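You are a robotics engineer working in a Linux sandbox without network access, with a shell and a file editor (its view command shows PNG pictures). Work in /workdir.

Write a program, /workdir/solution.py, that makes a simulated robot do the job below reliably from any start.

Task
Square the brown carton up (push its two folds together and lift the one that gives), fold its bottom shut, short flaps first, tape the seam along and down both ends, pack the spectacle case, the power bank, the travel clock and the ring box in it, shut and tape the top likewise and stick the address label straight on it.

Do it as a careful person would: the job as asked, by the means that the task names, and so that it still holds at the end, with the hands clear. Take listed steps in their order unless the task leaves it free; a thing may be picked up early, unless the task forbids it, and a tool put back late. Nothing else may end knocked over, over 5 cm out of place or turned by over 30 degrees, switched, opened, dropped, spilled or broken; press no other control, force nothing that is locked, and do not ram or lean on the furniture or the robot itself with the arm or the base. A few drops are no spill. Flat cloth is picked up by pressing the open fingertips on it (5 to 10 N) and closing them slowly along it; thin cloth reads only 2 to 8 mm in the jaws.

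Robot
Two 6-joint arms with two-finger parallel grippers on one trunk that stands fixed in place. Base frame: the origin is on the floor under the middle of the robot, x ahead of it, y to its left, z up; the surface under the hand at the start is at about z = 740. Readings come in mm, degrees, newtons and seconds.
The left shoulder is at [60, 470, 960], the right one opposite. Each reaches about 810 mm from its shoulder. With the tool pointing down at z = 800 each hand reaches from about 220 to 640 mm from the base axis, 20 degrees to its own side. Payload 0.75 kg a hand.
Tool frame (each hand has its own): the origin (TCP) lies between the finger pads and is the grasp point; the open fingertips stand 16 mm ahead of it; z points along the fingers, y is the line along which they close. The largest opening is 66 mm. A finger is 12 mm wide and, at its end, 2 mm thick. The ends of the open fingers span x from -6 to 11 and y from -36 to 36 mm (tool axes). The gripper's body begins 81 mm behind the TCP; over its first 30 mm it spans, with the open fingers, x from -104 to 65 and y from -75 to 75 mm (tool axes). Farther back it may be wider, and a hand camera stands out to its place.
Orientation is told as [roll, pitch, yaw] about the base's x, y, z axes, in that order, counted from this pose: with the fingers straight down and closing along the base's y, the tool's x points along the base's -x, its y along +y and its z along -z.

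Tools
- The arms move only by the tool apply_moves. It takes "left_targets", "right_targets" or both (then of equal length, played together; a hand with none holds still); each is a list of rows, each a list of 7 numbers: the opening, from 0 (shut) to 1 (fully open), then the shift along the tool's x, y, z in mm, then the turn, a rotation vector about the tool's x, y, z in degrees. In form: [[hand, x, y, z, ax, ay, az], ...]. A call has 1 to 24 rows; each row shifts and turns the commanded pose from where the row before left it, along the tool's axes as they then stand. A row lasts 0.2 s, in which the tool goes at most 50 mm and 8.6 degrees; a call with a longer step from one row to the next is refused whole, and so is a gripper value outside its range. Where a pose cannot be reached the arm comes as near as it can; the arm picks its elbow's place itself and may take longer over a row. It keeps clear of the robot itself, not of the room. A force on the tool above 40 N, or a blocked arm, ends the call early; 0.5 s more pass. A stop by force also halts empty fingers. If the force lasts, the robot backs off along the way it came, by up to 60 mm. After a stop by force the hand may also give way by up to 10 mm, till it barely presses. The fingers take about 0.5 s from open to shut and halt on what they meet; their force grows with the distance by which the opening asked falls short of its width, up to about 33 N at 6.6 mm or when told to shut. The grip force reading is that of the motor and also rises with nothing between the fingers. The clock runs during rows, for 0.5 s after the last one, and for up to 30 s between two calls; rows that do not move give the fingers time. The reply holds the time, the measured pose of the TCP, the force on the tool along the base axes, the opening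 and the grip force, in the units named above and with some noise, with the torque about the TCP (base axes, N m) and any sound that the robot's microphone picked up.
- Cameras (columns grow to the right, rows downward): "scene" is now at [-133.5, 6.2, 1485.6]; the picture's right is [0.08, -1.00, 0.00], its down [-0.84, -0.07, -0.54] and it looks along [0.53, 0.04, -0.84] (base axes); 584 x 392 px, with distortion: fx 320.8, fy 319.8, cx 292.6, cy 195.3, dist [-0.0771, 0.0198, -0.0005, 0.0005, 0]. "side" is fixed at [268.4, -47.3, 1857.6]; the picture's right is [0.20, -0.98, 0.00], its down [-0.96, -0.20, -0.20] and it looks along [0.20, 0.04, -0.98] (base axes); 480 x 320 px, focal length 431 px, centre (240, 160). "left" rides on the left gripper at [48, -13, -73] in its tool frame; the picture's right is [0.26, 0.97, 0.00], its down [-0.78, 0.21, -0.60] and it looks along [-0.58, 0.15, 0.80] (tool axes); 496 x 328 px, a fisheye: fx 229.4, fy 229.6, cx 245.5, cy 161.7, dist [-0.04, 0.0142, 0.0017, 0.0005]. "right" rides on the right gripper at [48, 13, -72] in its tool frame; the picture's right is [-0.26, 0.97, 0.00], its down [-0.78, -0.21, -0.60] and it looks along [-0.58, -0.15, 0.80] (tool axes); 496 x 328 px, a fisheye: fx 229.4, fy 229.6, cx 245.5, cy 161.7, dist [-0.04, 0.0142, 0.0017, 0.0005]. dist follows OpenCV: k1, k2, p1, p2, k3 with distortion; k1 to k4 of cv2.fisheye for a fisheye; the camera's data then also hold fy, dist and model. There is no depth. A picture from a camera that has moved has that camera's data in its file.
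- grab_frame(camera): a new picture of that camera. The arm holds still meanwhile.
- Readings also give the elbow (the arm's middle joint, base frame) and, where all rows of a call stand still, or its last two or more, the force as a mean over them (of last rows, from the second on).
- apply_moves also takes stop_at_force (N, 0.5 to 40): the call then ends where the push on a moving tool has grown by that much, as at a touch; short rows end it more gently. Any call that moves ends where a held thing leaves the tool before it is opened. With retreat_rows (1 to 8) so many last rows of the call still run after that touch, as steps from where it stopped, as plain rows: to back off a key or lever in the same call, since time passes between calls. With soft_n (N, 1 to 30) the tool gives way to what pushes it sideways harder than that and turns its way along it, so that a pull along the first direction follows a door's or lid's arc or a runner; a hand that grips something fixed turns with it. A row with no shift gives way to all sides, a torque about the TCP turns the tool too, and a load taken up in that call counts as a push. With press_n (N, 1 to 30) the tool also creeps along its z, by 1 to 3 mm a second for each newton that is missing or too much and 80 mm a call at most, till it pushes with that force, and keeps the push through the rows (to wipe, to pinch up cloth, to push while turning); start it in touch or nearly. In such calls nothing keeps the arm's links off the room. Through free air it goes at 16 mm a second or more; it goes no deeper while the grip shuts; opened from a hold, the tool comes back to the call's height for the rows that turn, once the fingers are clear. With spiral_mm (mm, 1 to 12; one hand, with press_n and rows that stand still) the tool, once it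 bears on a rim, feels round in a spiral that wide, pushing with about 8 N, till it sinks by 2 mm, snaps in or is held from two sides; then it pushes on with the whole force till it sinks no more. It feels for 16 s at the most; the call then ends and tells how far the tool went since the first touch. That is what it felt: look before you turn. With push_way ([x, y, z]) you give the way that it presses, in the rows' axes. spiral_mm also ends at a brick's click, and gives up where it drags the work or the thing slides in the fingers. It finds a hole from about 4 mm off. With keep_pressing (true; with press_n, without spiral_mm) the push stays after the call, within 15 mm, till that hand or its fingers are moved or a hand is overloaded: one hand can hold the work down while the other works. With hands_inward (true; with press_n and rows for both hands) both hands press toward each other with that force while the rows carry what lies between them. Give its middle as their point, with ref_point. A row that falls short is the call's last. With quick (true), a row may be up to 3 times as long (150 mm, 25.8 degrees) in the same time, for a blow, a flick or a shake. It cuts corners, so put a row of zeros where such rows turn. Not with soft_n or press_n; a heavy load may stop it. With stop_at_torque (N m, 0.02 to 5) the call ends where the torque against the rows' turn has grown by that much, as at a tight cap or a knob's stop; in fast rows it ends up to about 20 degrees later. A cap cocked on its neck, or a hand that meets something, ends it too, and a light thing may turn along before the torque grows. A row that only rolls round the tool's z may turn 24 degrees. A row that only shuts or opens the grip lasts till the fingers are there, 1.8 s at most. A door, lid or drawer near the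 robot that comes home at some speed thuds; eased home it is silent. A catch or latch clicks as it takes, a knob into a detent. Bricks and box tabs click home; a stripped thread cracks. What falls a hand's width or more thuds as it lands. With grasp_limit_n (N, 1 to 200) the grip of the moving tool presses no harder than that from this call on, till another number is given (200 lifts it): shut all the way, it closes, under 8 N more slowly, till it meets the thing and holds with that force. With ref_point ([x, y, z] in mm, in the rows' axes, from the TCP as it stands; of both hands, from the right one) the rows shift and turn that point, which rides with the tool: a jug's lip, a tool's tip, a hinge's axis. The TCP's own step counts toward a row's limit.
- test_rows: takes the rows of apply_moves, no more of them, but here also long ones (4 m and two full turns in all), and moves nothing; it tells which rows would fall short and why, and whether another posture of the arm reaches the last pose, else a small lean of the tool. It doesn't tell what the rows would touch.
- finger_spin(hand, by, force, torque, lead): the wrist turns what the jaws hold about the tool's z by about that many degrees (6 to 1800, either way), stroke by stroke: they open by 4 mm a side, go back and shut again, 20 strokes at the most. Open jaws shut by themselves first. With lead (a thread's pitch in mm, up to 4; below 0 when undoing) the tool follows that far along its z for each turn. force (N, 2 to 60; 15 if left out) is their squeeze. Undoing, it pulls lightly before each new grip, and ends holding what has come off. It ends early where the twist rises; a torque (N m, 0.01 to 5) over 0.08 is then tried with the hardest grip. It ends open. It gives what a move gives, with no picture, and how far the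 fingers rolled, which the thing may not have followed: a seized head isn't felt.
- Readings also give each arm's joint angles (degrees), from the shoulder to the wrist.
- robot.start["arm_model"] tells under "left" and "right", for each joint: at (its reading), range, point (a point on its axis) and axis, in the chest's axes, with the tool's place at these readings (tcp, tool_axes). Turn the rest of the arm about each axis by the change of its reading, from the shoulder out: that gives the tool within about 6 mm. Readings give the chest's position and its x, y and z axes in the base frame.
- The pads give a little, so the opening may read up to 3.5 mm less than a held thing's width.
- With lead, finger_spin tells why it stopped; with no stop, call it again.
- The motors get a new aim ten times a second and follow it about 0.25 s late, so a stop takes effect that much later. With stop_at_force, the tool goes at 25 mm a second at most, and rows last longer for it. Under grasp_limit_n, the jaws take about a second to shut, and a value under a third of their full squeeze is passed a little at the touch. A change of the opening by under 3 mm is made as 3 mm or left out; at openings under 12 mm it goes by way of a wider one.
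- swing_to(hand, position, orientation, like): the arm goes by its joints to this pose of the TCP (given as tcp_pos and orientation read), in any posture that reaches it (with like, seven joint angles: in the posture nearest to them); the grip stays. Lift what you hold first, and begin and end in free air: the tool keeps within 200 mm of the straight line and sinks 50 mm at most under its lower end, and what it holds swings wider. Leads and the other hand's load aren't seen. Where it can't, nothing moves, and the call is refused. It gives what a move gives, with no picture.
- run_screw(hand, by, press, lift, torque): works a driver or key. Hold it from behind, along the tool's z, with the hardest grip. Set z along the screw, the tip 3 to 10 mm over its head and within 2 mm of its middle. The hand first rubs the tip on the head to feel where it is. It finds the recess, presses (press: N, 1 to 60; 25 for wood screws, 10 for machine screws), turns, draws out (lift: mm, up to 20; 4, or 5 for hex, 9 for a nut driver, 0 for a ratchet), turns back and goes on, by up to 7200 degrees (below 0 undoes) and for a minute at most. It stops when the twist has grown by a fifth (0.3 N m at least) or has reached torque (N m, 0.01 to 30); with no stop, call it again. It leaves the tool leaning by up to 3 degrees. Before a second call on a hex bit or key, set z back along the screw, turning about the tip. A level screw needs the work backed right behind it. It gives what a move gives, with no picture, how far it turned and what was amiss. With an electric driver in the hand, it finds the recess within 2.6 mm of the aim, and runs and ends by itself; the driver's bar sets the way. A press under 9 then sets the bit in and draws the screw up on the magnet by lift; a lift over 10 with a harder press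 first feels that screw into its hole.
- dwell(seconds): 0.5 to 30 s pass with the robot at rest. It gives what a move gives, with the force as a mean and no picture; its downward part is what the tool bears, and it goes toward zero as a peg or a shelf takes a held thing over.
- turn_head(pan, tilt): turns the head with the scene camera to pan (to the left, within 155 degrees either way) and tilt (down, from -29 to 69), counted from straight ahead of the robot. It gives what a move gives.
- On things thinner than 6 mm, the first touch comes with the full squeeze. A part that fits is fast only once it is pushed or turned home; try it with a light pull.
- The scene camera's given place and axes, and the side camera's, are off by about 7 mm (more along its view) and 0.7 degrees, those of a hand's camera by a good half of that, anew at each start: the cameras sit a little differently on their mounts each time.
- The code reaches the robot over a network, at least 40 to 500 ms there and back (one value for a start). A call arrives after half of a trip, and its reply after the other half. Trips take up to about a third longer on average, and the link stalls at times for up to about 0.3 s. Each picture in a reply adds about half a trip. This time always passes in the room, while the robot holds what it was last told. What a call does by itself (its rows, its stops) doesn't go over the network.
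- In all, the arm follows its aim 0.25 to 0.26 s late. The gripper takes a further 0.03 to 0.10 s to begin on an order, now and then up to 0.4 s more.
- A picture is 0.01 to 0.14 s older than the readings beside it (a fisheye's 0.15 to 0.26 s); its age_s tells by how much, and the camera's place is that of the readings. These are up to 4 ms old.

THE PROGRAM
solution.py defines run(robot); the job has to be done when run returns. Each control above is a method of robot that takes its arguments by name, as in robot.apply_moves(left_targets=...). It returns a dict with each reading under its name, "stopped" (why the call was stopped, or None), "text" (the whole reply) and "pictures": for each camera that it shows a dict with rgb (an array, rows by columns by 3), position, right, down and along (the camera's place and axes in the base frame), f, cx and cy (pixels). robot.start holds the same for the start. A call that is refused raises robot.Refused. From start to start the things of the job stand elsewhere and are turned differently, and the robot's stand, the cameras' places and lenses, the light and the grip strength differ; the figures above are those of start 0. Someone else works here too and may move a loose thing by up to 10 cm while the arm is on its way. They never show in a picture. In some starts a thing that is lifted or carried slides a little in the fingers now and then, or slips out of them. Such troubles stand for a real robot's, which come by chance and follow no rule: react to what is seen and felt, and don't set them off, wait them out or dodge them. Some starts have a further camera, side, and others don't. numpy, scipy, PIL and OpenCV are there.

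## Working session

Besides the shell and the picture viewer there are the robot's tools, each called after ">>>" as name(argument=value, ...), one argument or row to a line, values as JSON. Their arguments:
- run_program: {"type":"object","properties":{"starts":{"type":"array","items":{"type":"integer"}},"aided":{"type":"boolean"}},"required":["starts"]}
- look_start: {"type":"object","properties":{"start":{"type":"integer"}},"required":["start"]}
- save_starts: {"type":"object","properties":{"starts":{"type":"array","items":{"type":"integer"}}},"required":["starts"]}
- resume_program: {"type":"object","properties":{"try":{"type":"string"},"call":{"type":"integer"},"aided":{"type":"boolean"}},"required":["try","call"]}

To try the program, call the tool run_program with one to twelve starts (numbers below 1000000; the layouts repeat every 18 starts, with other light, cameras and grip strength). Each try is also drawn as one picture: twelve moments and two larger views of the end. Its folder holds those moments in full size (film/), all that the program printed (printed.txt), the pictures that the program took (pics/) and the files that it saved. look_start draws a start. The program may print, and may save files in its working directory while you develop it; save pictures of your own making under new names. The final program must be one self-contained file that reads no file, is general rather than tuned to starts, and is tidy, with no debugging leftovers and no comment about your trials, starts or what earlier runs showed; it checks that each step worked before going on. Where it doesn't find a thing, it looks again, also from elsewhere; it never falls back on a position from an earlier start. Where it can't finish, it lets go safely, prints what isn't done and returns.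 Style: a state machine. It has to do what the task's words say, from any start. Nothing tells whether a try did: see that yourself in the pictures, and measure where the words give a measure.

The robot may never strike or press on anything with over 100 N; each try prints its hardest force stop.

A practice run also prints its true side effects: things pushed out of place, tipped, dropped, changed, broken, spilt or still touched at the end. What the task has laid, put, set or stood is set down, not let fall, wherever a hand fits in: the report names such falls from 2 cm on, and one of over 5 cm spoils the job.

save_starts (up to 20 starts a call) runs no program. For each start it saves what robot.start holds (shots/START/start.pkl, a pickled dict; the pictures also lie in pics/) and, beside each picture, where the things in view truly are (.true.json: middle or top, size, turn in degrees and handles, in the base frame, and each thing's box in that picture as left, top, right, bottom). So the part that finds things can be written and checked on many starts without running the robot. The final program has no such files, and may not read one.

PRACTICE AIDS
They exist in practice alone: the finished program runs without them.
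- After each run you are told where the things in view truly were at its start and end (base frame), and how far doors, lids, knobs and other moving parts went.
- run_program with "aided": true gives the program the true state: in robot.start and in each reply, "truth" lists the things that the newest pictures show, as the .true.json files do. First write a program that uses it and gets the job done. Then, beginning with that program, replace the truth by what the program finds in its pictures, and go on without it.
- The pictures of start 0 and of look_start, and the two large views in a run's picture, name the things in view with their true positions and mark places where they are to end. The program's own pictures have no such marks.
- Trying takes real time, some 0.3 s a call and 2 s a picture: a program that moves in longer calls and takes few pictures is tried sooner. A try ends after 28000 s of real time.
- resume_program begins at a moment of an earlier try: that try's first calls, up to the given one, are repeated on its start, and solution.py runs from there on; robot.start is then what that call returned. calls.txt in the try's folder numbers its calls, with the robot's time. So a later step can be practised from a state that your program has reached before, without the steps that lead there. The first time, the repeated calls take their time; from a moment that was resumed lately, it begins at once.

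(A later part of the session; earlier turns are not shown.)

```bash
cd /workdir && python -c "
import cv2,numpy as np
d='runs/119_start888887/pics/'
def r(n): return cv2.resize(cv2.imread(d+n+'.png'),(420,280),interpolation=cv2.INTER_AREA)
def c(n,x0,x1): return cv2.resize(cv2.imread(d+n+'.png')[135:285,x0:x1],(420,280),interpolation=cv2.INTER_CUBIC)
cv2.imwrite('v.png',np.vstack([np.hstack([c('305_scene',220,445),r('309_right'),r('440_left')]),np.hstack([c('435_scene',90,315),c('450_scene',90,315),r('443_left')])]))"; md5sum solution.py runs/119_start148/solution.py; grep -n -i -E "import |print\(|open\(|pickle|truth|sleep" solution.py; grep -n "#" solution.py | cut -c1-150
```

```text
5142821537757f30ef99aaeefbe6a6d3  solution.py
5142821537757f30ef99aaeefbe6a6d3  runs/119_start148/solution.py
6:import collections
7:import math
8:import re
10:import cv2
11:import numpy as np
12:from scipy.spatial.transform import Rotation
967:    def footprint(self):
1804:        return see_good(self.body, self.good, picture, carton.footprint()) is not None
2131:        picture, area = body.look("scene"), ON_TABLE & ~self.carton.footprint()
2231:            print("%s: %s" % (state, trouble))
2237:        print("while letting go: %s" % trouble)
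2238:    print("not done: " + ", ".join(job.undone) if job.undone else "all done")
14:# ---- Geometry and kinematics ----
190:# ---- Fitting models to pictures ----
449:# ---- The arms ----
451:# For each joint: its sag for a N m, and its dead band without load and for a N m more.
818:# ---- Calibration on the flat carton ----
820:# Joint angles from which a hand's camera overlooks the middle of the table.
824:# A grid of x and y over the table.
936:# ---- The carton and what the hands hold ----
1014:# ---- Squaring the carton up ----
1129:# ---- Moving and turning the carton ----
1131:# Where it is put (x, y, yaw): within both arms' reach for folding and taping, for standing up and for packing.
1232:    # The turn so far, the share of the way to the packing place and the rise.
1275:# ---- Folding the flaps ----
1280:    # The flaps' angles with the forces that they take, and for how many seconds they are held at the last one.
1342:# ---- Taping ----
1344:# The gun as boxes, x from the handle's middle to its nose: the handle, the roll of tape and the roll's hub.
1489:    # The roller's way in the rim's frame as x, z and the handle's lean, to choose the arm's posture by.
1636:# ---- Packing ----
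1831:# ---- Labelling ----
1925:# ---- The state machine ----
1930:    # The state to go on with when one has gone wrong and the hands are empty.
1933:    # Where a state needs the carton, and how exactly, in the steps of Carton.off.
2012:    # The states.
2176:    # When a step has gone wrong.
```

View /workdir/v.png

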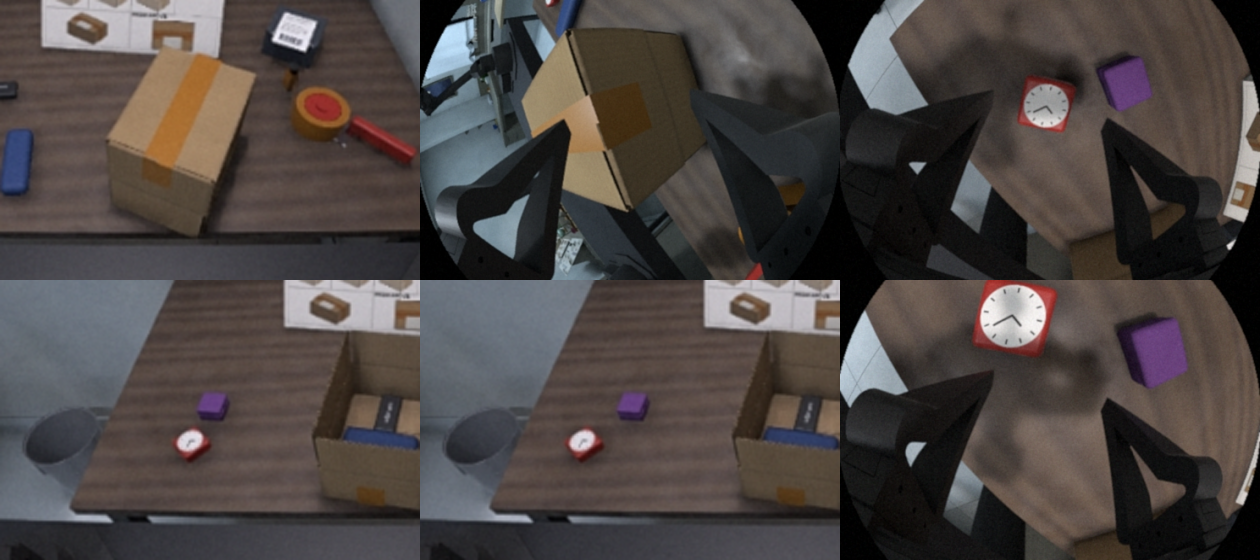

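>>> run_program(
  starts=[200,201,205,210,211,212,215,9009,50010,70000,271828,555555],
)

```text
start 200: the program ran to its end; ended at 1478 s after 646 calls; force stops 0; side effects: none; picture: runs/120_start200/film.png
truly, at the start (base frame, mm): spectacle case middle [355.0, 240.0, 757.0], turned 14.0 degrees; brown carton inside top [424.0, 34.0, 828.0], turned -119.0 degrees; power bank middle [434.0, 351.0, 751.0], turned 99.0 degrees; travel clock middle [560.0, 360.0, 753.0], turned -4.0 degrees; ring box middle [549.0, 258.0, 757.0], turned -47.0 degrees; address label middle [664.0, -377.0, 815.0], turned -115.0 degrees; brown carton back bottom flap middle [298.0, -90.0, 752.0], turned to 0.0 degrees (shut 90.0, open 0.0); brown carton back wall middle [380.0, -136.0, 752.0], turned to 178.0 degrees (shut 90.0, open 0.0); brown carton front bottom flap middle [381.0, 58.0, 742.0], turned to 0.0 degrees (shut 90.0, open 0.0); brown carton left bottom flap middle [402.0, 87.0, 749.0], turned to 0.0 degrees (shut 90.0, open 0.0); brown carton left wall middle [480.0, 43.0, 749.0], turned to 2.0 degrees (shut 90.0, open 0.0); brown carton back top flap middle [462.0, -181.0, 752.0], turned to 0.0 degrees (shut 90.0, open 0.0); brown carton front top flap middle [545.0, -33.0, 742.0], turned to 0.0 degrees (shut 90.0, open 0.0); brown carton left top flap middle [559.0, -1.0, 749.0], turned to 0.0 degrees (shut 90.0, open 0.0); red tape gun middle [433.0, -401.0, 769.0], turned 39.0 degrees
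truly, at the end (base frame, mm): brown carton middle [308.0, -156.0, 792.0], turned 143.0 degrees; spectacle case middle [357.0, -80.0, 762.0], turned -128.0 degrees; brown carton inside top [361.0, -87.0, 748.0], turned 143.0 degrees; power bank middle [415.0, -126.0, 758.0], turned -38.0 degrees; travel clock middle [306.0, -40.0, 760.0], turned 52.0 degrees; ring box middle [360.0, -84.0, 796.0], turned -126.0 degrees; address label middle [333.0, -125.0, 845.0], turned -128.0 degrees
truly, parts that move: brown carton back bottom flap turns from 90 (shut) to 0 (open) degrees: 0 at the start, 0 to 90.3 on the way, 90 at the end; brown carton back wall turns from 90 (shut) to 0 (open) degrees: 178 at the start, 45.2 to 178 on the way, 89.8 at the end; brown carton front bottom flap turns from 90 (shut) to 0 (open) degrees: 0 at the start, 0 to 90.3 on the way, 90 at the end; brown carton left bottom flap turns from 90 (shut) to 0 (open) degrees: 0 at the start, -0.7 to 147.6 on the way, 89.7 at the end; brown carton left wall turns from 90 (shut) to 0 (open) degrees: 2 at the start, 2 to 134.8 on the way, 90.2 at the end; brown carton back top flap turns from 90 (shut) to 0 (open) degrees: 0 at the start, -1.1 to 90.3 on the way, 90 at the end; brown carton front top flap turns from 90 (shut) to 0 (open) degrees: 0 at the start, -0.3 to 90.3 on the way, 90.1 at the end; brown carton left top flap turns from 90 (shut) to 0 (open) degrees: 0 at the start, -0.8 to 143.8 on the way, 89.9 at the end
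all done

start 201: the program ran to its end; ended at 1674 s after 655 calls; force stops 0; side effects: none; picture: runs/120_start201/film.png
truly, at the start (base frame, mm): brown carton middle [500.0, 13.0, 742.0], turned -94.0 degrees; spectacle case middle [449.0, 235.0, 757.0], turned 16.0 degrees; brown carton inside top [455.0, 16.0, 828.0], turned -94.0 degrees; power bank middle [585.0, 333.0, 751.0], turned -65.0 degrees; travel clock middle [317.0, 258.0, 753.0], turned 83.0 degrees; ring box middle [486.0, 355.0, 757.0], turned -104.0 degrees; address label middle [644.0, -387.0, 815.0], turned -86.0 degrees; brown carton back bottom flap middle [395.0, -150.0, 752.0], turned to 0.0 degrees (shut 90.0, open 0.0); brown carton front bottom flap middle [406.0, 19.0, 742.0], turned to 0.0 degrees (shut 90.0, open 0.0); brown carton left bottom flap middle [412.0, 54.0, 749.0], turned to 0.0 degrees (shut 90.0, open 0.0); brown carton back wall middle [489.0, -156.0, 752.0], turned to 178.0 degrees (shut 90.0, open 0.0); brown carton left wall middle [502.0, 48.0, 749.0], turned to 2.0 degrees (shut 90.0, open 0.0); brown carton back top flap middle [582.0, -163.0, 752.0], turned to 0.0 degrees (shut 90.0, open 0.0); brown carton front top flap middle [593.0, 7.0, 742.0], turned to 0.0 degrees (shut 90.0, open 0.0); brown carton left top flap middle [592.0, 42.0, 749.0], turned to 0.0 degrees (shut 90.0, open 0.0); red tape gun middle [399.0, -410.0, 769.0], turned 44.0 degrees
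truly, at the end (base frame, mm): brown carton middle [314.0, -162.0, 792.0], turned 144.0 degrees; spectacle case middle [356.0, -87.0, 762.0], turned -127.0 degrees; brown carton inside top [365.0, -92.0, 748.0], turned 144.0 degrees; power bank middle [417.0, -128.0, 758.0], turned -37.0 degrees; travel clock middle [304.0, -47.0, 760.0], turned 143.0 degrees; ring box middle [358.0, -87.0, 796.0], turned 145.0 degrees; address label middle [335.0, -127.0, 845.0], turned -127.0 degrees
truly, parts that move: brown carton back bottom flap turns from 90 (shut) to 0 (open) degrees: 0 at the start, 0 to 90.3 on the way, 90 at the end; brown carton front bottom flap turns from 90 (shut) to 0 (open) degrees: 0 at the start, 0 to 90.3 on the way, 90 at the end; brown carton left bottom flap turns from 90 (shut) to 0 (open) degrees: 0 at the start, -0.3 to 147.6 on the way, 89.7 at the end; brown carton back wall turns from 90 (shut) to 0 (open) degrees: 178 at the start, 45 to 178 on the way, 90.5 at the end; brown carton left wall turns from 90 (shut) to 0 (open) degrees: 2 at the start, 2 to 135 on the way, 89.5 at the end; brown carton back top flap turns from 90 (shut) to 0 (open) degrees: 0 at the start, -0.4 to 90.3 on the way, 90 at the end; brown carton front top flap turns from 90 (shut) to 0 (open) degrees: 0 at the start, -1.2 to 90.3 on the way, 90 at the end; brown carton left top flap turns from 90 (shut) to 0 (open) degrees: 0 at the start, -0.1 to 143.7 on the way, 89.8 at the end
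all done

start 205: the program ran to its end; ended at 1476 s after 665 calls; force stops 0; side effects: none; picture: runs/120_start205/film.png
truly, at the start (base frame, mm): brown carton middle [445.0, 45.0, 742.0], turned -90.0 degrees; spectacle case middle [370.0, 235.0, 757.0], turned -2.0 degrees; brown carton inside top [400.0, 45.0, 828.0], turned -90.0 degrees; power bank middle [552.0, 326.0, 751.0], turned 63.0 degrees; travel clock middle [378.0, 314.0, 753.0], turned -169.0 degrees; ring box middle [449.0, 408.0, 757.0], turned -55.0 degrees; address label middle [605.0, -410.0, 815.0], turned -90.0 degrees; brown carton back bottom flap middle [351.0, -125.0, 752.0], turned to 0.0 degrees (shut 90.0, open 0.0); brown carton front bottom flap middle [351.0, 45.0, 742.0], turned to 0.0 degrees (shut 90.0, open 0.0); brown carton left bottom flap middle [355.0, 80.0, 749.0], turned to 0.0 degrees (shut 90.0, open 0.0); brown carton left wall middle [445.0, 80.0, 749.0], turned to 2.0 degrees (shut 90.0, open 0.0); brown carton back wall middle [445.0, -125.0, 752.0], turned to 178.0 degrees (shut 90.0, open 0.0); brown carton left top flap middle [535.0, 80.0, 749.0], turned to 0.0 degrees (shut 90.0, open 0.0); brown carton back top flap middle [539.0, -125.0, 752.0], turned to 0.0 degrees (shut 90.0, open 0.0); brown carton front top flap middle [539.0, 45.0, 742.0], turned to 0.0 degrees (shut 90.0, open 0.0); red tape gun middle [411.0, -396.0, 769.0], turned 45.0 degrees
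truly, at the end (base frame, mm): brown carton middle [314.0, -162.0, 792.0], turned 145.0 degrees; spectacle case middle [355.0, -83.0, 762.0], turned -126.0 degrees; brown carton inside top [364.0, -91.0, 748.0], turned 145.0 degrees; power bank middle [418.0, -122.0, 758.0], turned -36.0 degrees; travel clock middle [303.0, -46.0, 760.0], turned -36.0 degrees; ring box middle [359.0, -83.0, 796.0], turned -124.0 degrees; address label middle [334.0, -121.0, 845.0], turned -126.0 degrees
truly, parts that move: brown carton back bottom flap turns from 90 (shut) to 0 (open) degrees: 0 at the start, 0 to 90.3 on the way, 90 at the end; brown carton front bottom flap turns from 90 (shut) to 0 (open) degrees: 0 at the start, 0 to 90.3 on the way, 90 at the end; brown carton left bottom flap turns from 90 (shut) to 0 (open) degrees: 0 at the start, -0.5 to 148.6 on the way, 89.7 at the end; brown carton left wall turns from 90 (shut) to 0 (open) degrees: 2 at the start, 2 to 135 on the way, 89.1 at the end; brown carton back wall turns from 90 (shut) to 0 (open) degrees: 178 at the start, 45 to 178 on the way, 90.9 at the end; brown carton left top flap turns from 90 (shut) to 0 (open) degrees: 0 at the start, -0.3 to 143.6 on the way, 89.8 at the end; brown carton back top flap turns from 90 (shut) to 0 (open) degrees: 0 at the start, -1.7 to 90.3 on the way, 90 at the end; brown carton front top flap turns from 90 (shut) to 0 (open) degrees: 0 at the start, 0 to 90.3 on the way, 90.1 at the end
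all done

start 210: the program ran to its end; ended at 1479 s after 636 calls; force stops 0; side effects: none; picture: runs/120_start210/film.png
truly, at the start (base frame, mm): brown carton middle [353.0, 62.0, 742.0], turned -79.0 degrees; spectacle case middle [350.0, 266.0, 757.0], turned -17.0 degrees; brown carton inside top [309.0, 54.0, 828.0], turned -79.0 degrees; power bank middle [438.0, 388.0, 751.0], turned -66.0 degrees; travel clock middle [487.0, 261.0, 753.0], turned 83.0 degrees; ring box middle [609.0, 309.0, 757.0], turned 79.0 degrees; address label middle [725.0, -362.0, 815.0], turned -100.0 degrees; brown carton back bottom flap middle [293.0, -122.0, 752.0], turned to 0.0 degrees (shut 90.0, open 0.0); brown carton front bottom flap middle [261.0, 45.0, 742.0], turned to 0.0 degrees (shut 90.0, open 0.0); brown carton back wall middle [385.0, -105.0, 752.0], turned to 178.0 degrees (shut 90.0, open 0.0); brown carton left bottom flap middle [258.0, 80.0, 749.0], turned to 0.0 degrees (shut 90.0, open 0.0); brown carton left wall middle [347.0, 97.0, 749.0], turned to 2.0 degrees (shut 90.0, open 0.0); brown carton back top flap middle [477.0, -87.0, 752.0], turned to 0.0 degrees (shut 90.0, open 0.0); brown carton front top flap middle [445.0, 80.0, 742.0], turned to 0.0 degrees (shut 90.0, open 0.0); brown carton left top flap middle [435.0, 113.0, 749.0], turned to 0.0 degrees (shut 90.0, open 0.0)
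truly, at the end (base frame, mm): brown carton middle [310.0, -163.0, 792.0], turned 144.0 degrees; spectacle case middle [356.0, -90.0, 760.0], turned -128.0 degrees; brown carton inside top [361.0, -93.0, 748.0], turned 144.0 degrees; power bank middle [418.0, -134.0, 758.0], turned 143.0 degrees; travel clock middle [303.0, -51.0, 760.0], turned -127.0 degrees; ring box middle [356.0, -91.0, 794.0], turned 52.0 degrees; address label middle [334.0, -129.0, 845.0], turned -127.0 degrees
truly, parts that move: brown carton back bottom flap turns from 90 (shut) to 0 (open) degrees: 0 at the start, 0 to 90.3 on the way, 90 at the end; brown carton front bottom flap turns from 90 (shut) to 0 (open) degrees: 0 at the start, 0 to 90.3 on the way, 90 at the end; brown carton back wall turns from 90 (shut) to 0 (open) degrees: 178 at the start, 45 to 178 on the way, 90.9 at the end; brown carton left bottom flap turns from 90 (shut) to 0 (open) degrees: 0 at the start, -0.1 to 148.6 on the way, 89.7 at the end; brown carton left wall turns from 90 (shut) to 0 (open) degrees: 2 at the start, 2 to 135 on the way, 89.1 at the end; brown carton back top flap turns from 90 (shut) to 0 (open) degrees: 0 at the start, -0.2 to 90.3 on the way, 90.1 at the end; brown carton front top flap turns from 90 (shut) to 0 (open) degrees: 0 at the start, 0 to 90.3 on the way, 90.1 at the end; brown carton left top flap turns from 90 (shut) to 0 (open) degrees: 0 at the start, 0 to 143.7 on the way, 89.8 at the end
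all done

start 211: the program ran to its end; ended at 1504 s after 639 calls; force stops 0; side effects: none; picture: runs/120_start211/film.png
truly, at the start (base frame, mm): brown carton middle [422.0, 46.0, 742.0], turned -94.0 degrees; spectacle case middle [352.0, 259.0, 757.0], turned -32.0 degrees; brown carton inside top [378.0, 48.0, 828.0], turned -94.0 degrees; power bank middle [612.0, 373.0, 751.0], turned -19.0 degrees; travel clock middle [299.0, 379.0, 753.0], turned -134.0 degrees; ring box middle [454.0, 417.0, 757.0], turned 130.0 degrees; address label middle [650.0, -352.0, 815.0], turned -116.0 degrees; brown carton back bottom flap middle [318.0, -118.0, 752.0], turned to 0.0 degrees (shut 90.0, open 0.0); brown carton back wall middle [411.0, -124.0, 752.0], turned to 178.0 degrees (shut 90.0, open 0.0); brown carton front bottom flap middle [329.0, 52.0, 742.0], turned to 0.0 degrees (shut 90.0, open 0.0); brown carton left bottom flap middle [335.0, 87.0, 749.0], turned to 0.0 degrees (shut 90.0, open 0.0); brown carton left wall middle [425.0, 81.0, 749.0], turned to 2.0 degrees (shut 90.0, open 0.0); brown carton back top flap middle [505.0, -130.0, 752.0], turned to 0.0 degrees (shut 90.0, open 0.0); brown carton front top flap middle [516.0, 39.0, 742.0], turned to 0.0 degrees (shut 90.0, open 0.0); brown carton left top flap middle [514.0, 75.0, 749.0], turned to 0.0 degrees (shut 90.0, open 0.0); red tape gun middle [455.0, -379.0, 769.0], turned 66.0 degrees
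truly, at the end (base frame, mm): brown carton middle [311.0, -155.0, 792.0], turned 142.0 degrees; spectacle case middle [357.0, -82.0, 762.0], turned -129.0 degrees; brown carton inside top [364.0, -86.0, 748.0], turned 142.0 degrees; power bank middle [419.0, -126.0, 758.0], turned -39.0 degrees; travel clock middle [307.0, -41.0, 760.0], turned -128.0 degrees; ring box middle [361.0, -81.0, 796.0], turned 53.0 degrees; address label middle [336.0, -119.0, 845.0], turned -128.0 degrees
truly, parts that move: brown carton back bottom flap turns from 90 (shut) to 0 (open) degrees: 0 at the start, 0 to 90.3 on the way, 90 at the end; brown carton back wall turns from 90 (shut) to 0 (open) degrees: 178 at the start, 45 to 178 on the way, 90.6 at the end; brown carton front bottom flap turns from 90 (shut) to 0 (open) degrees: 0 at the start, 0 to 90.3 on the way, 90 at the end; brown carton left bottom flap turns from 90 (shut) to 0 (open) degrees: 0 at the start, -0.9 to 147.7 on the way, 89.7 at the end; brown carton left wall turns from 90 (shut) to 0 (open) degrees: 2 at the start, 2 to 135 on the way, 89.4 at the end; brown carton back top flap turns from 90 (shut) to 0 (open) degrees: 0 at the start, -0.4 to 90.3 on the way, 90 at the end; brown carton front top flap turns from 90 (shut) to 0 (open) degrees: 0 at the start, -0.1 to 90.3 on the way, 90.2 at the end; brown carton left top flap turns from 90 (shut) to 0 (open) degrees: 0 at the start, -0.2 to 143.7 on the way, 89.9 at the end
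all done

start 212: the program ran to its end; ended at 1402 s after 631 calls; force stops 0; side effects: none; picture: runs/120_start212/film.png
truly, at the start (base frame, mm): brown carton middle [445.0, 45.0, 742.0], turned -90.0 degrees; spectacle case middle [370.0, 235.0, 757.0], turned -2.0 degrees; brown carton inside top [400.0, 45.0, 828.0], turned -90.0 degrees; power bank middle [605.0, 264.0, 751.0], turned -1.0 degrees; travel clock middle [286.0, 392.0, 753.0], turned -46.0 degrees; ring box middle [425.0, 414.0, 757.0], turned 133.0 degrees; address label middle [605.0, -410.0, 815.0], turned -90.0 degrees; brown carton back bottom flap middle [351.0, -125.0, 752.0], turned to 0.0 degrees (shut 90.0, open 0.0); brown carton front bottom flap middle [351.0, 45.0, 742.0], turned to 0.0 degrees (shut 90.0, open 0.0); brown carton back wall middle [445.0, -125.0, 752.0], turned to 178.0 degrees (shut 90.0, open 0.0); brown carton left bottom flap middle [355.0, 80.0, 749.0], turned to 0.0 degrees (shut 90.0, open 0.0); brown carton left wall middle [445.0, 80.0, 749.0], turned to 2.0 degrees (shut 90.0, open 0.0); brown carton back top flap middle [539.0, -125.0, 752.0], turned to 0.0 degrees (shut 90.0, open 0.0); brown carton left top flap middle [535.0, 80.0, 749.0], turned to 0.0 degrees (shut 90.0, open 0.0); brown carton front top flap middle [539.0, 45.0, 742.0], turned to 0.0 degrees (shut 90.0, open 0.0); red tape gun middle [411.0, -396.0, 769.0], turned 45.0 degrees
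truly, at the end (base frame, mm): brown carton middle [311.0, -168.0, 792.0], turned 144.0 degrees; spectacle case middle [353.0, -92.0, 762.0], turned -127.0 degrees; brown carton inside top [362.0, -98.0, 748.0], turned 144.0 degrees; power bank middle [415.0, -133.0, 758.0], turned -37.0 degrees; travel clock middle [304.0, -50.0, 760.0], turned -38.0 degrees; ring box middle [359.0, -92.0, 796.0], turned 55.0 degrees; address label middle [332.0, -130.0, 845.0], turned -127.0 degrees
truly, parts that move: brown carton back bottom flap turns from 90 (shut) to 0 (open) degrees: 0 at the start, 0 to 90.3 on the way, 90 at the end; brown carton front bottom flap turns from 90 (shut) to 0 (open) degrees: 0 at the start, 0 to 90.3 on the way, 90 at the end; brown carton back wall turns from 90 (shut) to 0 (open) degrees: 178 at the start, 45 to 178 on the way, 90.6 at the end; brown carton left bottom flap turns from 90 (shut) to 0 (open) degrees: 0 at the start, -0.7 to 148.1 on the way, 89.7 at the end; brown carton left wall turns from 90 (shut) to 0 (open) degrees: 2 at the start, 2 to 135 on the way, 89.4 at the end; brown carton back top flap turns from 90 (shut) to 0 (open) degrees: 0 at the start, -0.2 to 90.3 on the way, 90 at the end; brown carton left top flap turns from 90 (shut) to 0 (open) degrees: 0 at the start, -0.2 to 143.8 on the way, 89.8 at the end; brown carton front top flap turns from 90 (shut) to 0 (open) degrees: 0 at the start, -0.7 to 90.3 on the way, 89.9 at the end
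all done

start 215: the program ran to its end; ended at 1549 s after 639 calls; force stops 0; side effects: none; picture: runs/120_start215/film.png
truly, at the start (base frame, mm): brown carton middle [445.0, 45.0, 742.0], turned -90.0 degrees; spectacle case middle [370.0, 235.0, 757.0], turned -2.0 degrees; brown carton inside top [400.0, 45.0, 828.0], turned -90.0 degrees; power bank middle [424.0, 414.0, 751.0], turned -122.0 degrees; travel clock middle [289.0, 417.0, 753.0], turned -5.0 degrees; ring box middle [535.0, 246.0, 757.0], turned 152.0 degrees; address label middle [605.0, -410.0, 815.0], turned -90.0 degrees; brown carton back bottom flap middle [351.0, -125.0, 752.0], turned to 0.0 degrees (shut 90.0, open 0.0); brown carton front bottom flap middle [351.0, 45.0, 742.0], turned to 0.0 degrees (shut 90.0, open 0.0); brown carton back wall middle [445.0, -125.0, 752.0], turned to 178.0 degrees (shut 90.0, open 0.0); brown carton left bottom flap middle [355.0, 80.0, 749.0], turned to 0.0 degrees (shut 90.0, open 0.0); brown carton left wall middle [445.0, 80.0, 749.0], turned to 2.0 degrees (shut 90.0, open 0.0); brown carton back top flap middle [539.0, -125.0, 752.0], turned to 0.0 degrees (shut 90.0, open 0.0); brown carton front top flap middle [539.0, 45.0, 742.0], turned to 0.0 degrees (shut 90.0, open 0.0); brown carton left top flap middle [535.0, 80.0, 749.0], turned to 0.0 degrees (shut 90.0, open 0.0); red tape gun middle [411.0, -396.0, 769.0], turned 45.0 degrees
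truly, at the end (base frame, mm): brown carton middle [316.0, -162.0, 792.0], turned 144.0 degrees; spectacle case middle [360.0, -87.0, 762.0], turned -126.0 degrees; brown carton inside top [368.0, -92.0, 748.0], turned 144.0 degrees; power bank middle [420.0, -129.0, 758.0], turned 144.0 degrees; travel clock middle [312.0, -48.0, 760.0], turned 54.0 degrees; ring box middle [367.0, -89.0, 796.0], turned 55.0 degrees; address label middle [340.0, -126.0, 845.0], turned -126.0 degrees
truly, parts that move: brown carton back bottom flap turns from 90 (shut) to 0 (open) degrees: 0 at the start, 0 to 90.3 on the way, 90 at the end; brown carton front bottom flap turns from 90 (shut) to 0 (open) degrees: 0 at the start, 0 to 90.3 on the way, 90 at the end; brown carton back wall turns from 90 (shut) to 0 (open) degrees: 178 at the start, 45 to 178 on the way, 90 at the end; brown carton left bottom flap turns from 90 (shut) to 0 (open) degrees: 0 at the start, -0.5 to 148.3 on the way, 89.7 at the end; brown carton left wall turns from 90 (shut) to 0 (open) degrees: 2 at the start, 2 to 135 on the way, 90 at the end; brown carton back top flap turns from 90 (shut) to 0 (open) degrees: 0 at the start, -1.2 to 90.3 on the way, 90 at the end; brown carton front top flap turns from 90 (shut) to 0 (open) degrees: 0 at the start, -0.4 to 90.3 on the way, 90 at the end; brown carton left top flap turns from 90 (shut) to 0 (open) degrees: 0 at the start, -0.8 to 143.7 on the way, 89.7 at the end
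all done

start 9009: the program ran to its end; ended at 1561 s after 664 calls; force stops 0; side effects: none; picture: runs/120_start9009/film.png
truly, at the start (base frame, mm): brown carton middle [447.0, 33.0, 742.0], turned -111.0 degrees; spectacle case middle [321.0, 231.0, 757.0], turned 5.0 degrees; brown carton inside top [405.0, 49.0, 828.0], turned -111.0 degrees; power bank middle [402.0, 361.0, 751.0], turned -115.0 degrees; travel clock middle [252.0, 315.0, 753.0], turned 88.0 degrees; ring box middle [290.0, 455.0, 757.0], turned -1.0 degrees; address label middle [566.0, -449.0, 815.0], turned -92.0 degrees; brown carton back bottom flap middle [300.0, -93.0, 752.0], turned to 0.0 degrees (shut 90.0, open 0.0); brown carton back wall middle [387.0, -126.0, 752.0], turned to 178.0 degrees (shut 90.0, open 0.0); brown carton front bottom flap middle [359.0, 66.0, 742.0], turned to 0.0 degrees (shut 90.0, open 0.0); brown carton left bottom flap middle [375.0, 98.0, 749.0], turned to 0.0 degrees (shut 90.0, open 0.0); brown carton left wall middle [459.0, 66.0, 749.0], turned to 2.0 degrees (shut 90.0, open 0.0); brown carton back top flap middle [475.0, -159.0, 752.0], turned to 0.0 degrees (shut 90.0, open 0.0); brown carton front top flap middle [535.0, 0.0, 742.0], turned to 0.0 degrees (shut 90.0, open 0.0); brown carton left top flap middle [544.0, 34.0, 749.0], turned to 0.0 degrees (shut 90.0, open 0.0)
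truly, at the end (base frame, mm): brown carton middle [311.0, -161.0, 792.0], turned 142.0 degrees; spectacle case middle [360.0, -85.0, 762.0], turned -129.0 degrees; brown carton inside top [364.0, -92.0, 748.0], turned 142.0 degrees; power bank middle [420.0, -132.0, 758.0], turned 142.0 degrees; travel clock middle [309.0, -45.0, 760.0], turned 51.0 degrees; ring box middle [364.0, -89.0, 796.0], turned -129.0 degrees; address label middle [332.0, -127.0, 845.0], turned -128.0 degrees
truly, parts that move: brown carton back bottom flap turns from 90 (shut) to 0 (open) degrees: 0 at the start, 0 to 90.3 on the way, 90 at the end; brown carton back wall turns from 90 (shut) to 0 (open) degrees: 178 at the start, 45 to 178 on the way, 90.3 at the end; brown carton front bottom flap turns from 90 (shut) to 0 (open) degrees: 0 at the start, 0 to 90.3 on the way, 90 at the end; brown carton left bottom flap turns from 90 (shut) to 0 (open) degrees: 0 at the start, -0.7 to 147.6 on the way, 89.7 at the end; brown carton left wall turns from 90 (shut) to 0 (open) degrees: 2 at the start, 2 to 135 on the way, 89.7 at the end; brown carton back top flap turns from 90 (shut) to 0 (open) degrees: 0 at the start, -0.6 to 90.3 on the way, 90.1 at the end; brown carton front top flap turns from 90 (shut) to 0 (open) degrees: 0 at the start, -0.6 to 90.4 on the way, 90.2 at the end; brown carton left top flap turns from 90 (shut) to 0 (open) degrees: 0 at the start, -1.2 to 143.8 on the way, 89.9 at the end
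all done

start 50010: the program ran to its end; ended at 1634 s after 672 calls; force stops 0; side effects: none; picture: runs/120_start50010/film.png
truly, at the start (base frame, mm): spectacle case middle [370.0, 235.0, 757.0], turned -2.0 degrees; brown carton inside top [400.0, 45.0, 828.0], turned -90.0 degrees; power bank middle [542.0, 338.0, 751.0], turned -18.0 degrees; travel clock middle [447.0, 411.0, 753.0], turned -180.0 degrees; ring box middle [301.0, 352.0, 757.0], turned -109.0 degrees; address label middle [605.0, -410.0, 815.0], turned -90.0 degrees; brown carton back bottom flap middle [351.0, -125.0, 752.0], turned to 0.0 degrees (shut 90.0, open 0.0); brown carton front bottom flap middle [351.0, 45.0, 742.0], turned to 0.0 degrees (shut 90.0, open 0.0); brown carton left bottom flap middle [355.0, 80.0, 749.0], turned to 0.0 degrees (shut 90.0, open 0.0); brown carton back wall middle [445.0, -125.0, 752.0], turned to 178.0 degrees (shut 90.0, open 0.0); brown carton left wall middle [445.0, 80.0, 749.0], turned to 2.0 degrees (shut 90.0, open 0.0); brown carton back top flap middle [539.0, -125.0, 752.0], turned to 0.0 degrees (shut 90.0, open 0.0); brown carton front top flap middle [539.0, 45.0, 742.0], turned to 0.0 degrees (shut 90.0, open 0.0); brown carton left top flap middle [535.0, 80.0, 749.0], turned to 0.0 degrees (shut 90.0, open 0.0); red tape gun middle [411.0, -396.0, 769.0], turned 45.0 degrees
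truly, at the end (base frame, mm): brown carton middle [307.0, -157.0, 792.0], turned 142.0 degrees; spectacle case middle [355.0, -81.0, 762.0], turned -129.0 degrees; brown carton inside top [361.0, -89.0, 748.0], turned 142.0 degrees; power bank middle [414.0, -128.0, 758.0], turned -39.0 degrees; travel clock middle [305.0, -43.0, 760.0], turned -129.0 degrees; ring box middle [359.0, -84.0, 796.0], turned 142.0 degrees; address label middle [328.0, -121.0, 845.0], turned -129.0 degrees
truly, parts that move: brown carton back bottom flap turns from 90 (shut) to 0 (open) degrees: 0 at the start, 0 to 90.3 on the way, 90 at the end; brown carton front bottom flap turns from 90 (shut) to 0 (open) degrees: 0 at the start, 0 to 90.3 on the way, 90 at the end; brown carton left bottom flap turns from 90 (shut) to 0 (open) degrees: 0 at the start, -0.3 to 148.4 on the way, 89.7 at the end; brown carton back wall turns from 90 (shut) to 0 (open) degrees: 178 at the start, 45.5 to 178 on the way, 90.7 at the end; brown carton left wall turns from 90 (shut) to 0 (open) degrees: 2 at the start, 2 to 134.5 on the way, 89.3 at the end; brown carton back top flap turns from 90 (shut) to 0 (open) degrees: 0 at the start, -0.9 to 90.3 on the way, 90 at the end; brown carton front top flap turns from 90 (shut) to 0 (open) degrees: 0 at the start, -0.4 to 90.3 on the way, 90.1 at the end; brown carton left top flap turns from 90 (shut) to 0 (open) degrees: 0 at the start, -0.6 to 143.7 on the way, 89.8 at the end
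all done

start 70000: the program ran to its end; ended at 1467 s after 674 calls; force stops 0; side effects: none; picture: runs/120_start70000/film.png
truly, at the start (base frame, mm): brown carton middle [358.0, 44.0, 742.0], turned -73.0 degrees; spectacle case middle [378.0, 264.0, 757.0], turned -9.0 degrees; brown carton inside top [316.0, 31.0, 828.0], turned -73.0 degrees; power bank middle [550.0, 306.0, 751.0], turned -95.0 degrees; travel clock middle [504.0, 435.0, 753.0], turned 115.0 degrees; ring box middle [411.0, 352.0, 757.0], turned -120.0 degrees; address label middle [659.0, -383.0, 815.0], turned -85.0 degrees; brown carton back wall middle [407.0, -119.0, 752.0], turned to 178.0 degrees (shut 90.0, open 0.0); brown carton back bottom flap middle [317.0, -146.0, 752.0], turned to 0.0 degrees (shut 90.0, open 0.0); brown carton left wall middle [348.0, 78.0, 749.0], turned to 2.0 degrees (shut 90.0, open 0.0); brown carton front bottom flap middle [268.0, 17.0, 742.0], turned to 0.0 degrees (shut 90.0, open 0.0); brown carton left bottom flap middle [262.0, 52.0, 749.0], turned to 0.0 degrees (shut 90.0, open 0.0); brown carton back top flap middle [497.0, -92.0, 752.0], turned to 0.0 degrees (shut 90.0, open 0.0); brown carton front top flap middle [448.0, 71.0, 742.0], turned to 0.0 degrees (shut 90.0, open 0.0); brown carton left top flap middle [434.0, 104.0, 749.0], turned to 0.0 degrees (shut 90.0, open 0.0); carton leaflet middle [766.0, -18.0, 873.0], turned -94.0 degrees
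truly, at the end (base frame, mm): brown carton middle [313.0, -160.0, 792.0], turned 143.0 degrees; spectacle case middle [360.0, -84.0, 762.0], turned -128.0 degrees; brown carton inside top [365.0, -90.0, 748.0], turned 143.0 degrees; power bank middle [420.0, -129.0, 758.0], turned -38.0 degrees; travel clock middle [307.0, -43.0, 760.0], turned -128.0 degrees; ring box middle [362.0, -86.0, 796.0], turned 143.0 degrees; address label middle [337.0, -124.0, 845.0], turned -127.0 degrees
truly, parts that move: brown carton back wall turns from 90 (shut) to 0 (open) degrees: 178 at the start, 45 to 178 on the way, 90.7 at the end; brown carton back bottom flap turns from 90 (shut) to 0 (open) degrees: 0 at the start, 0 to 90.3 on the way, 90 at the end; brown carton left wall turns from 90 (shut) to 0 (open) degrees: 2 at the start, 2 to 135 on the way, 89.3 at the end; brown carton front bottom flap turns from 90 (shut) to 0 (open) degrees: 0 at the start, 0 to 90.3 on the way, 90 at the end; brown carton left bottom flap turns from 90 (shut) to 0 (open) degrees: 0 at the start, -0.7 to 148.9 on the way, 89.7 at the end; brown carton back top flap turns from 90 (shut) to 0 (open) degrees: 0 at the start, -0.8 to 90.3 on the way, 90 at the end; brown carton front top flap turns from 90 (shut) to 0 (open) degrees: 0 at the start, -0.6 to 90.3 on the way, 90.1 at the end; brown carton left top flap turns from 90 (shut) to 0 (open) degrees: 0 at the start, -0.4 to 143.7 on the way, 89.8 at the end
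take_good: the power bank was moved
all done

start 271828: the program ran to its end; ended at 1404 s after 623 calls; force stops 0; side effects: none; picture: runs/120_start271828/film.png
truly, at the start (base frame, mm): spectacle case middle [487.0, 369.0, 757.0], turned -67.0 degrees; brown carton inside top [400.0, 45.0, 828.0], turned -90.0 degrees; power bank middle [599.0, 281.0, 751.0], turned -61.0 degrees; travel clock middle [296.0, 381.0, 753.0], turned -83.0 degrees; ring box middle [384.0, 406.0, 757.0], turned -53.0 degrees; address label middle [605.0, -410.0, 815.0], turned -90.0 degrees; brown carton back bottom flap middle [351.0, -125.0, 752.0], turned to 0.0 degrees (shut 90.0, open 0.0); brown carton front bottom flap middle [351.0, 45.0, 742.0], turned to 0.0 degrees (shut 90.0, open 0.0); brown carton left bottom flap middle [355.0, 80.0, 749.0], turned to 0.0 degrees (shut 90.0, open 0.0); brown carton back wall middle [445.0, -125.0, 752.0], turned to 178.0 degrees (shut 90.0, open 0.0); brown carton left wall middle [445.0, 80.0, 749.0], turned to 2.0 degrees (shut 90.0, open 0.0); brown carton back top flap middle [539.0, -125.0, 752.0], turned to 0.0 degrees (shut 90.0, open 0.0); brown carton front top flap middle [539.0, 45.0, 742.0], turned to 0.0 degrees (shut 90.0, open 0.0); brown carton left top flap middle [535.0, 80.0, 749.0], turned to 0.0 degrees (shut 90.0, open 0.0); red tape gun middle [411.0, -396.0, 769.0], turned 45.0 degrees
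truly, at the end (base frame, mm): brown carton middle [314.0, -164.0, 792.0], turned 144.0 degrees; spectacle case middle [359.0, -89.0, 762.0], turned -127.0 degrees; brown carton inside top [365.0, -94.0, 748.0], turned 144.0 degrees; power bank middle [420.0, -132.0, 758.0], turned -37.0 degrees; travel clock middle [308.0, -48.0, 760.0], turned -38.0 degrees; ring box middle [364.0, -89.0, 796.0], turned -126.0 degrees; address label middle [338.0, -132.0, 845.0], turned -128.0 degrees
truly, parts that move: brown carton back bottom flap turns from 90 (shut) to 0 (open) degrees: 0 at the start, 0 to 90.3 on the way, 90 at the end; brown carton front bottom flap turns from 90 (shut) to 0 (open) degrees: 0 at the start, 0 to 90.3 on the way, 90 at the end; brown carton left bottom flap turns from 90 (shut) to 0 (open) degrees: 0 at the start, -0.8 to 148.1 on the way, 89.7 at the end; brown carton back wall turns from 90 (shut) to 0 (open) degrees: 178 at the start, 45 to 178 on the way, 90.6 at the end; brown carton left wall turns from 90 (shut) to 0 (open) degrees: 2 at the start, 2 to 135 on the way, 89.4 at the end; brown carton back top flap turns from 90 (shut) to 0 (open) degrees: 0 at the start, 0 to 90.3 on the way, 90 at the end; brown carton front top flap turns from 90 (shut) to 0 (open) degrees: 0 at the start, 0 to 90.3 on the way, 90 at the end; brown carton left top flap turns from 90 (shut) to 0 (open) degrees: 0 at the start, 0 to 143.7 on the way, 89.7 at the end
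all done

start 555555: the program ran to its end; ended at 1514 s after 670 calls; force stops 0; side effects: none; picture: runs/120_start555555/film.png
truly, at the start (base frame, mm): brown carton middle [500.0, 13.0, 742.0], turned -94.0 degrees; spectacle case middle [449.0, 235.0, 757.0], turned 16.0 degrees; brown carton inside top [455.0, 16.0, 828.0], turned -94.0 degrees; power bank middle [585.0, 333.0, 751.0], turned -65.0 degrees; travel clock middle [317.0, 258.0, 753.0], turned 83.0 degrees; ring box middle [486.0, 355.0, 757.0], turned -104.0 degrees; address label middle [644.0, -387.0, 815.0], turned -86.0 degrees; brown carton front bottom flap middle [406.0, 19.0, 742.0], turned to 0.0 degrees (shut 90.0, open 0.0); brown carton back bottom flap middle [395.0, -150.0, 752.0], turned to 0.0 degrees (shut 90.0, open 0.0); brown carton left bottom flap middle [412.0, 54.0, 749.0], turned to 0.0 degrees (shut 90.0, open 0.0); brown carton right bottom flap middle [396.0, -185.0, 745.0], turned to -0.0 degrees (shut 90.0, open 0.0); brown carton back wall middle [489.0, -156.0, 752.0], turned to 178.0 degrees (shut 90.0, open 0.0); brown carton left wall middle [502.0, 48.0, 749.0], turned to 2.0 degrees (shut 90.0, open 0.0); brown carton front top flap middle [593.0, 7.0, 742.0], turned to 0.0 degrees (shut 90.0, open 0.0); brown carton left top flap middle [592.0, 42.0, 749.0], turned to 0.0 degrees (shut 90.0, open 0.0); brown carton back top flap middle [582.0, -163.0, 752.0], turned to 0.0 degrees (shut 90.0, open 0.0)
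truly, at the end (base frame, mm): brown carton middle [316.0, -175.0, 792.0], turned 146.0 degrees; spectacle case middle [354.0, -96.0, 762.0], turned -125.0 degrees; brown carton inside top [365.0, -103.0, 748.0], turned 146.0 degrees; power bank middle [417.0, -135.0, 758.0], turned -35.0 degrees; travel clock middle [301.0, -58.0, 760.0], turned 145.0 degrees; ring box middle [358.0, -98.0, 796.0], turned 146.0 degrees; address label middle [330.0, -137.0, 845.0], turned -125.0 degrees
truly, parts that move: brown carton front bottom flap turns from 90 (shut) to 0 (open) degrees: 0 at the start, 0 to 90.3 on the way, 90 at the end; brown carton back bottom flap turns from 90 (shut) to 0 (open) degrees: 0 at the start, 0 to 90.3 on the way, 90 at the end; brown carton left bottom flap turns from 90 (shut) to 0 (open) degrees: 0 at the start, -0.9 to 148.2 on the way, 89.7 at the end; brown carton right bottom flap turns from 90 (shut) to 0 (open) degrees: -0 at the start, -1.3 to 146.3 on the way, 89.7 at the end; brown carton back wall turns from 90 (shut) to 0 (open) degrees: 178 at the start, 45.2 to 178 on the way, 90.8 at the end; brown carton left wall turns from 90 (shut) to 0 (open) degrees: 2 at the start, 2 to 134.8 on the way, 89.2 at the end; brown carton front top flap turns from 90 (shut) to 0 (open) degrees: 0 at the start, -0.5 to 90.3 on the way, 90.1 at the end; brown carton left top flap turns from 90 (shut) to 0 (open) degrees: 0 at the start, -0.8 to 143.6 on the way, 89.8 at the end
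all done
```

```bash
cd /workdir && md5sum solution.py sol_119.py && python tapepics.py 120 && ls -la v.png v2.png && cat tapepics.py seq.py
```

```text
5142821537757f30ef99aaeefbe6a6d3  solution.py
5142821537757f30ef99aaeefbe6a6d3  sol_119.py
-rw-r--r-- 1 agent agent 1659846 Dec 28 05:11 v.png
-rw-r--r-- 1 agent agent 1771547 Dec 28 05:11 v2.png
import sys,glob,json,cv2,numpy as np
runs=sorted(glob.glob('runs/%s_start*'%sys.argv[1]),key=lambda r:int(r.split('start')[1]))
rows=[]
for r in runs:
    P=sorted(glob.glob(r+'/pics/*.png'),key=lambda f:int(f.split('/')[-1].split('_')[0]));cells=[]
    for i,f in enumerate(P):
        if f.endswith('right.png') and P[i-1].endswith('scene.png') and P[i-2].endswith('scene.png') and i>8:
            d=json.load(open(f[:-4]+'.json'));p=np.array(d['position'])
            if np.hypot(p[0]-570,p[1]+240)<60 and p[2]<1060:
                s=cv2.imread(P[i-1]);y=155 if p[2]>990 else 165
                cells+=[cv2.resize(s[y-10:y+120,255:395],(210,195),interpolation=cv2.INTER_CUBIC),cv2.resize(cv2.imread(f)[0:328,70:426],(210,195),interpolation=cv2.INTER_AREA)]
    n=len(cells);cells=(cells+[np.zeros((195,210,3),'uint8')]*4)[:4]
    e=cv2.imread(sorted(glob.glob(r+'/film/*.png'))[-1]);h,w=e.shape[:2];k=w/584
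    cells.append(cv2.resize(e[int(150*k):int(280*k),int(255*k):int(500*k)],(368,195),interpolation=cv2.INTER_CUBIC))
    row=np.hstack(cells);cv2.putText(row,r.split('start')[1]+('' if n==4 else ' n=%d'%n),(3,16),0,.55,(0,255,255),2);rows.append(row)
cv2.imwrite('v.png',np.vstack(rows[:6]));len(rows)>6 and cv2.imwrite('v2.png',np.vstack(rows[6:]))
import glob,os,sys
d='runs/'+sys.argv[1];a,b=int(sys.argv[2]),int(sys.argv[3])
pics=sorted(os.path.basename(f)[:-4] for f in glob.glob(d+'/pics/*.png') if not os.path.basename(f).startswith('000'))
calls=[l.split() for l in open(d+'/calls.txt')]
g=[c for c in calls if c[3]=='grab_frame']
name={c[0]:p for c,p in zip(g,pics)}
print(' '.join(f"{c[0]}:{float(c[1]):.0f}:{name.get(c[0]) or c[3][:2]}" for c in calls if a<=int(c[0])<=b and (len(sys.argv)<5 or c[0] in name)))
```

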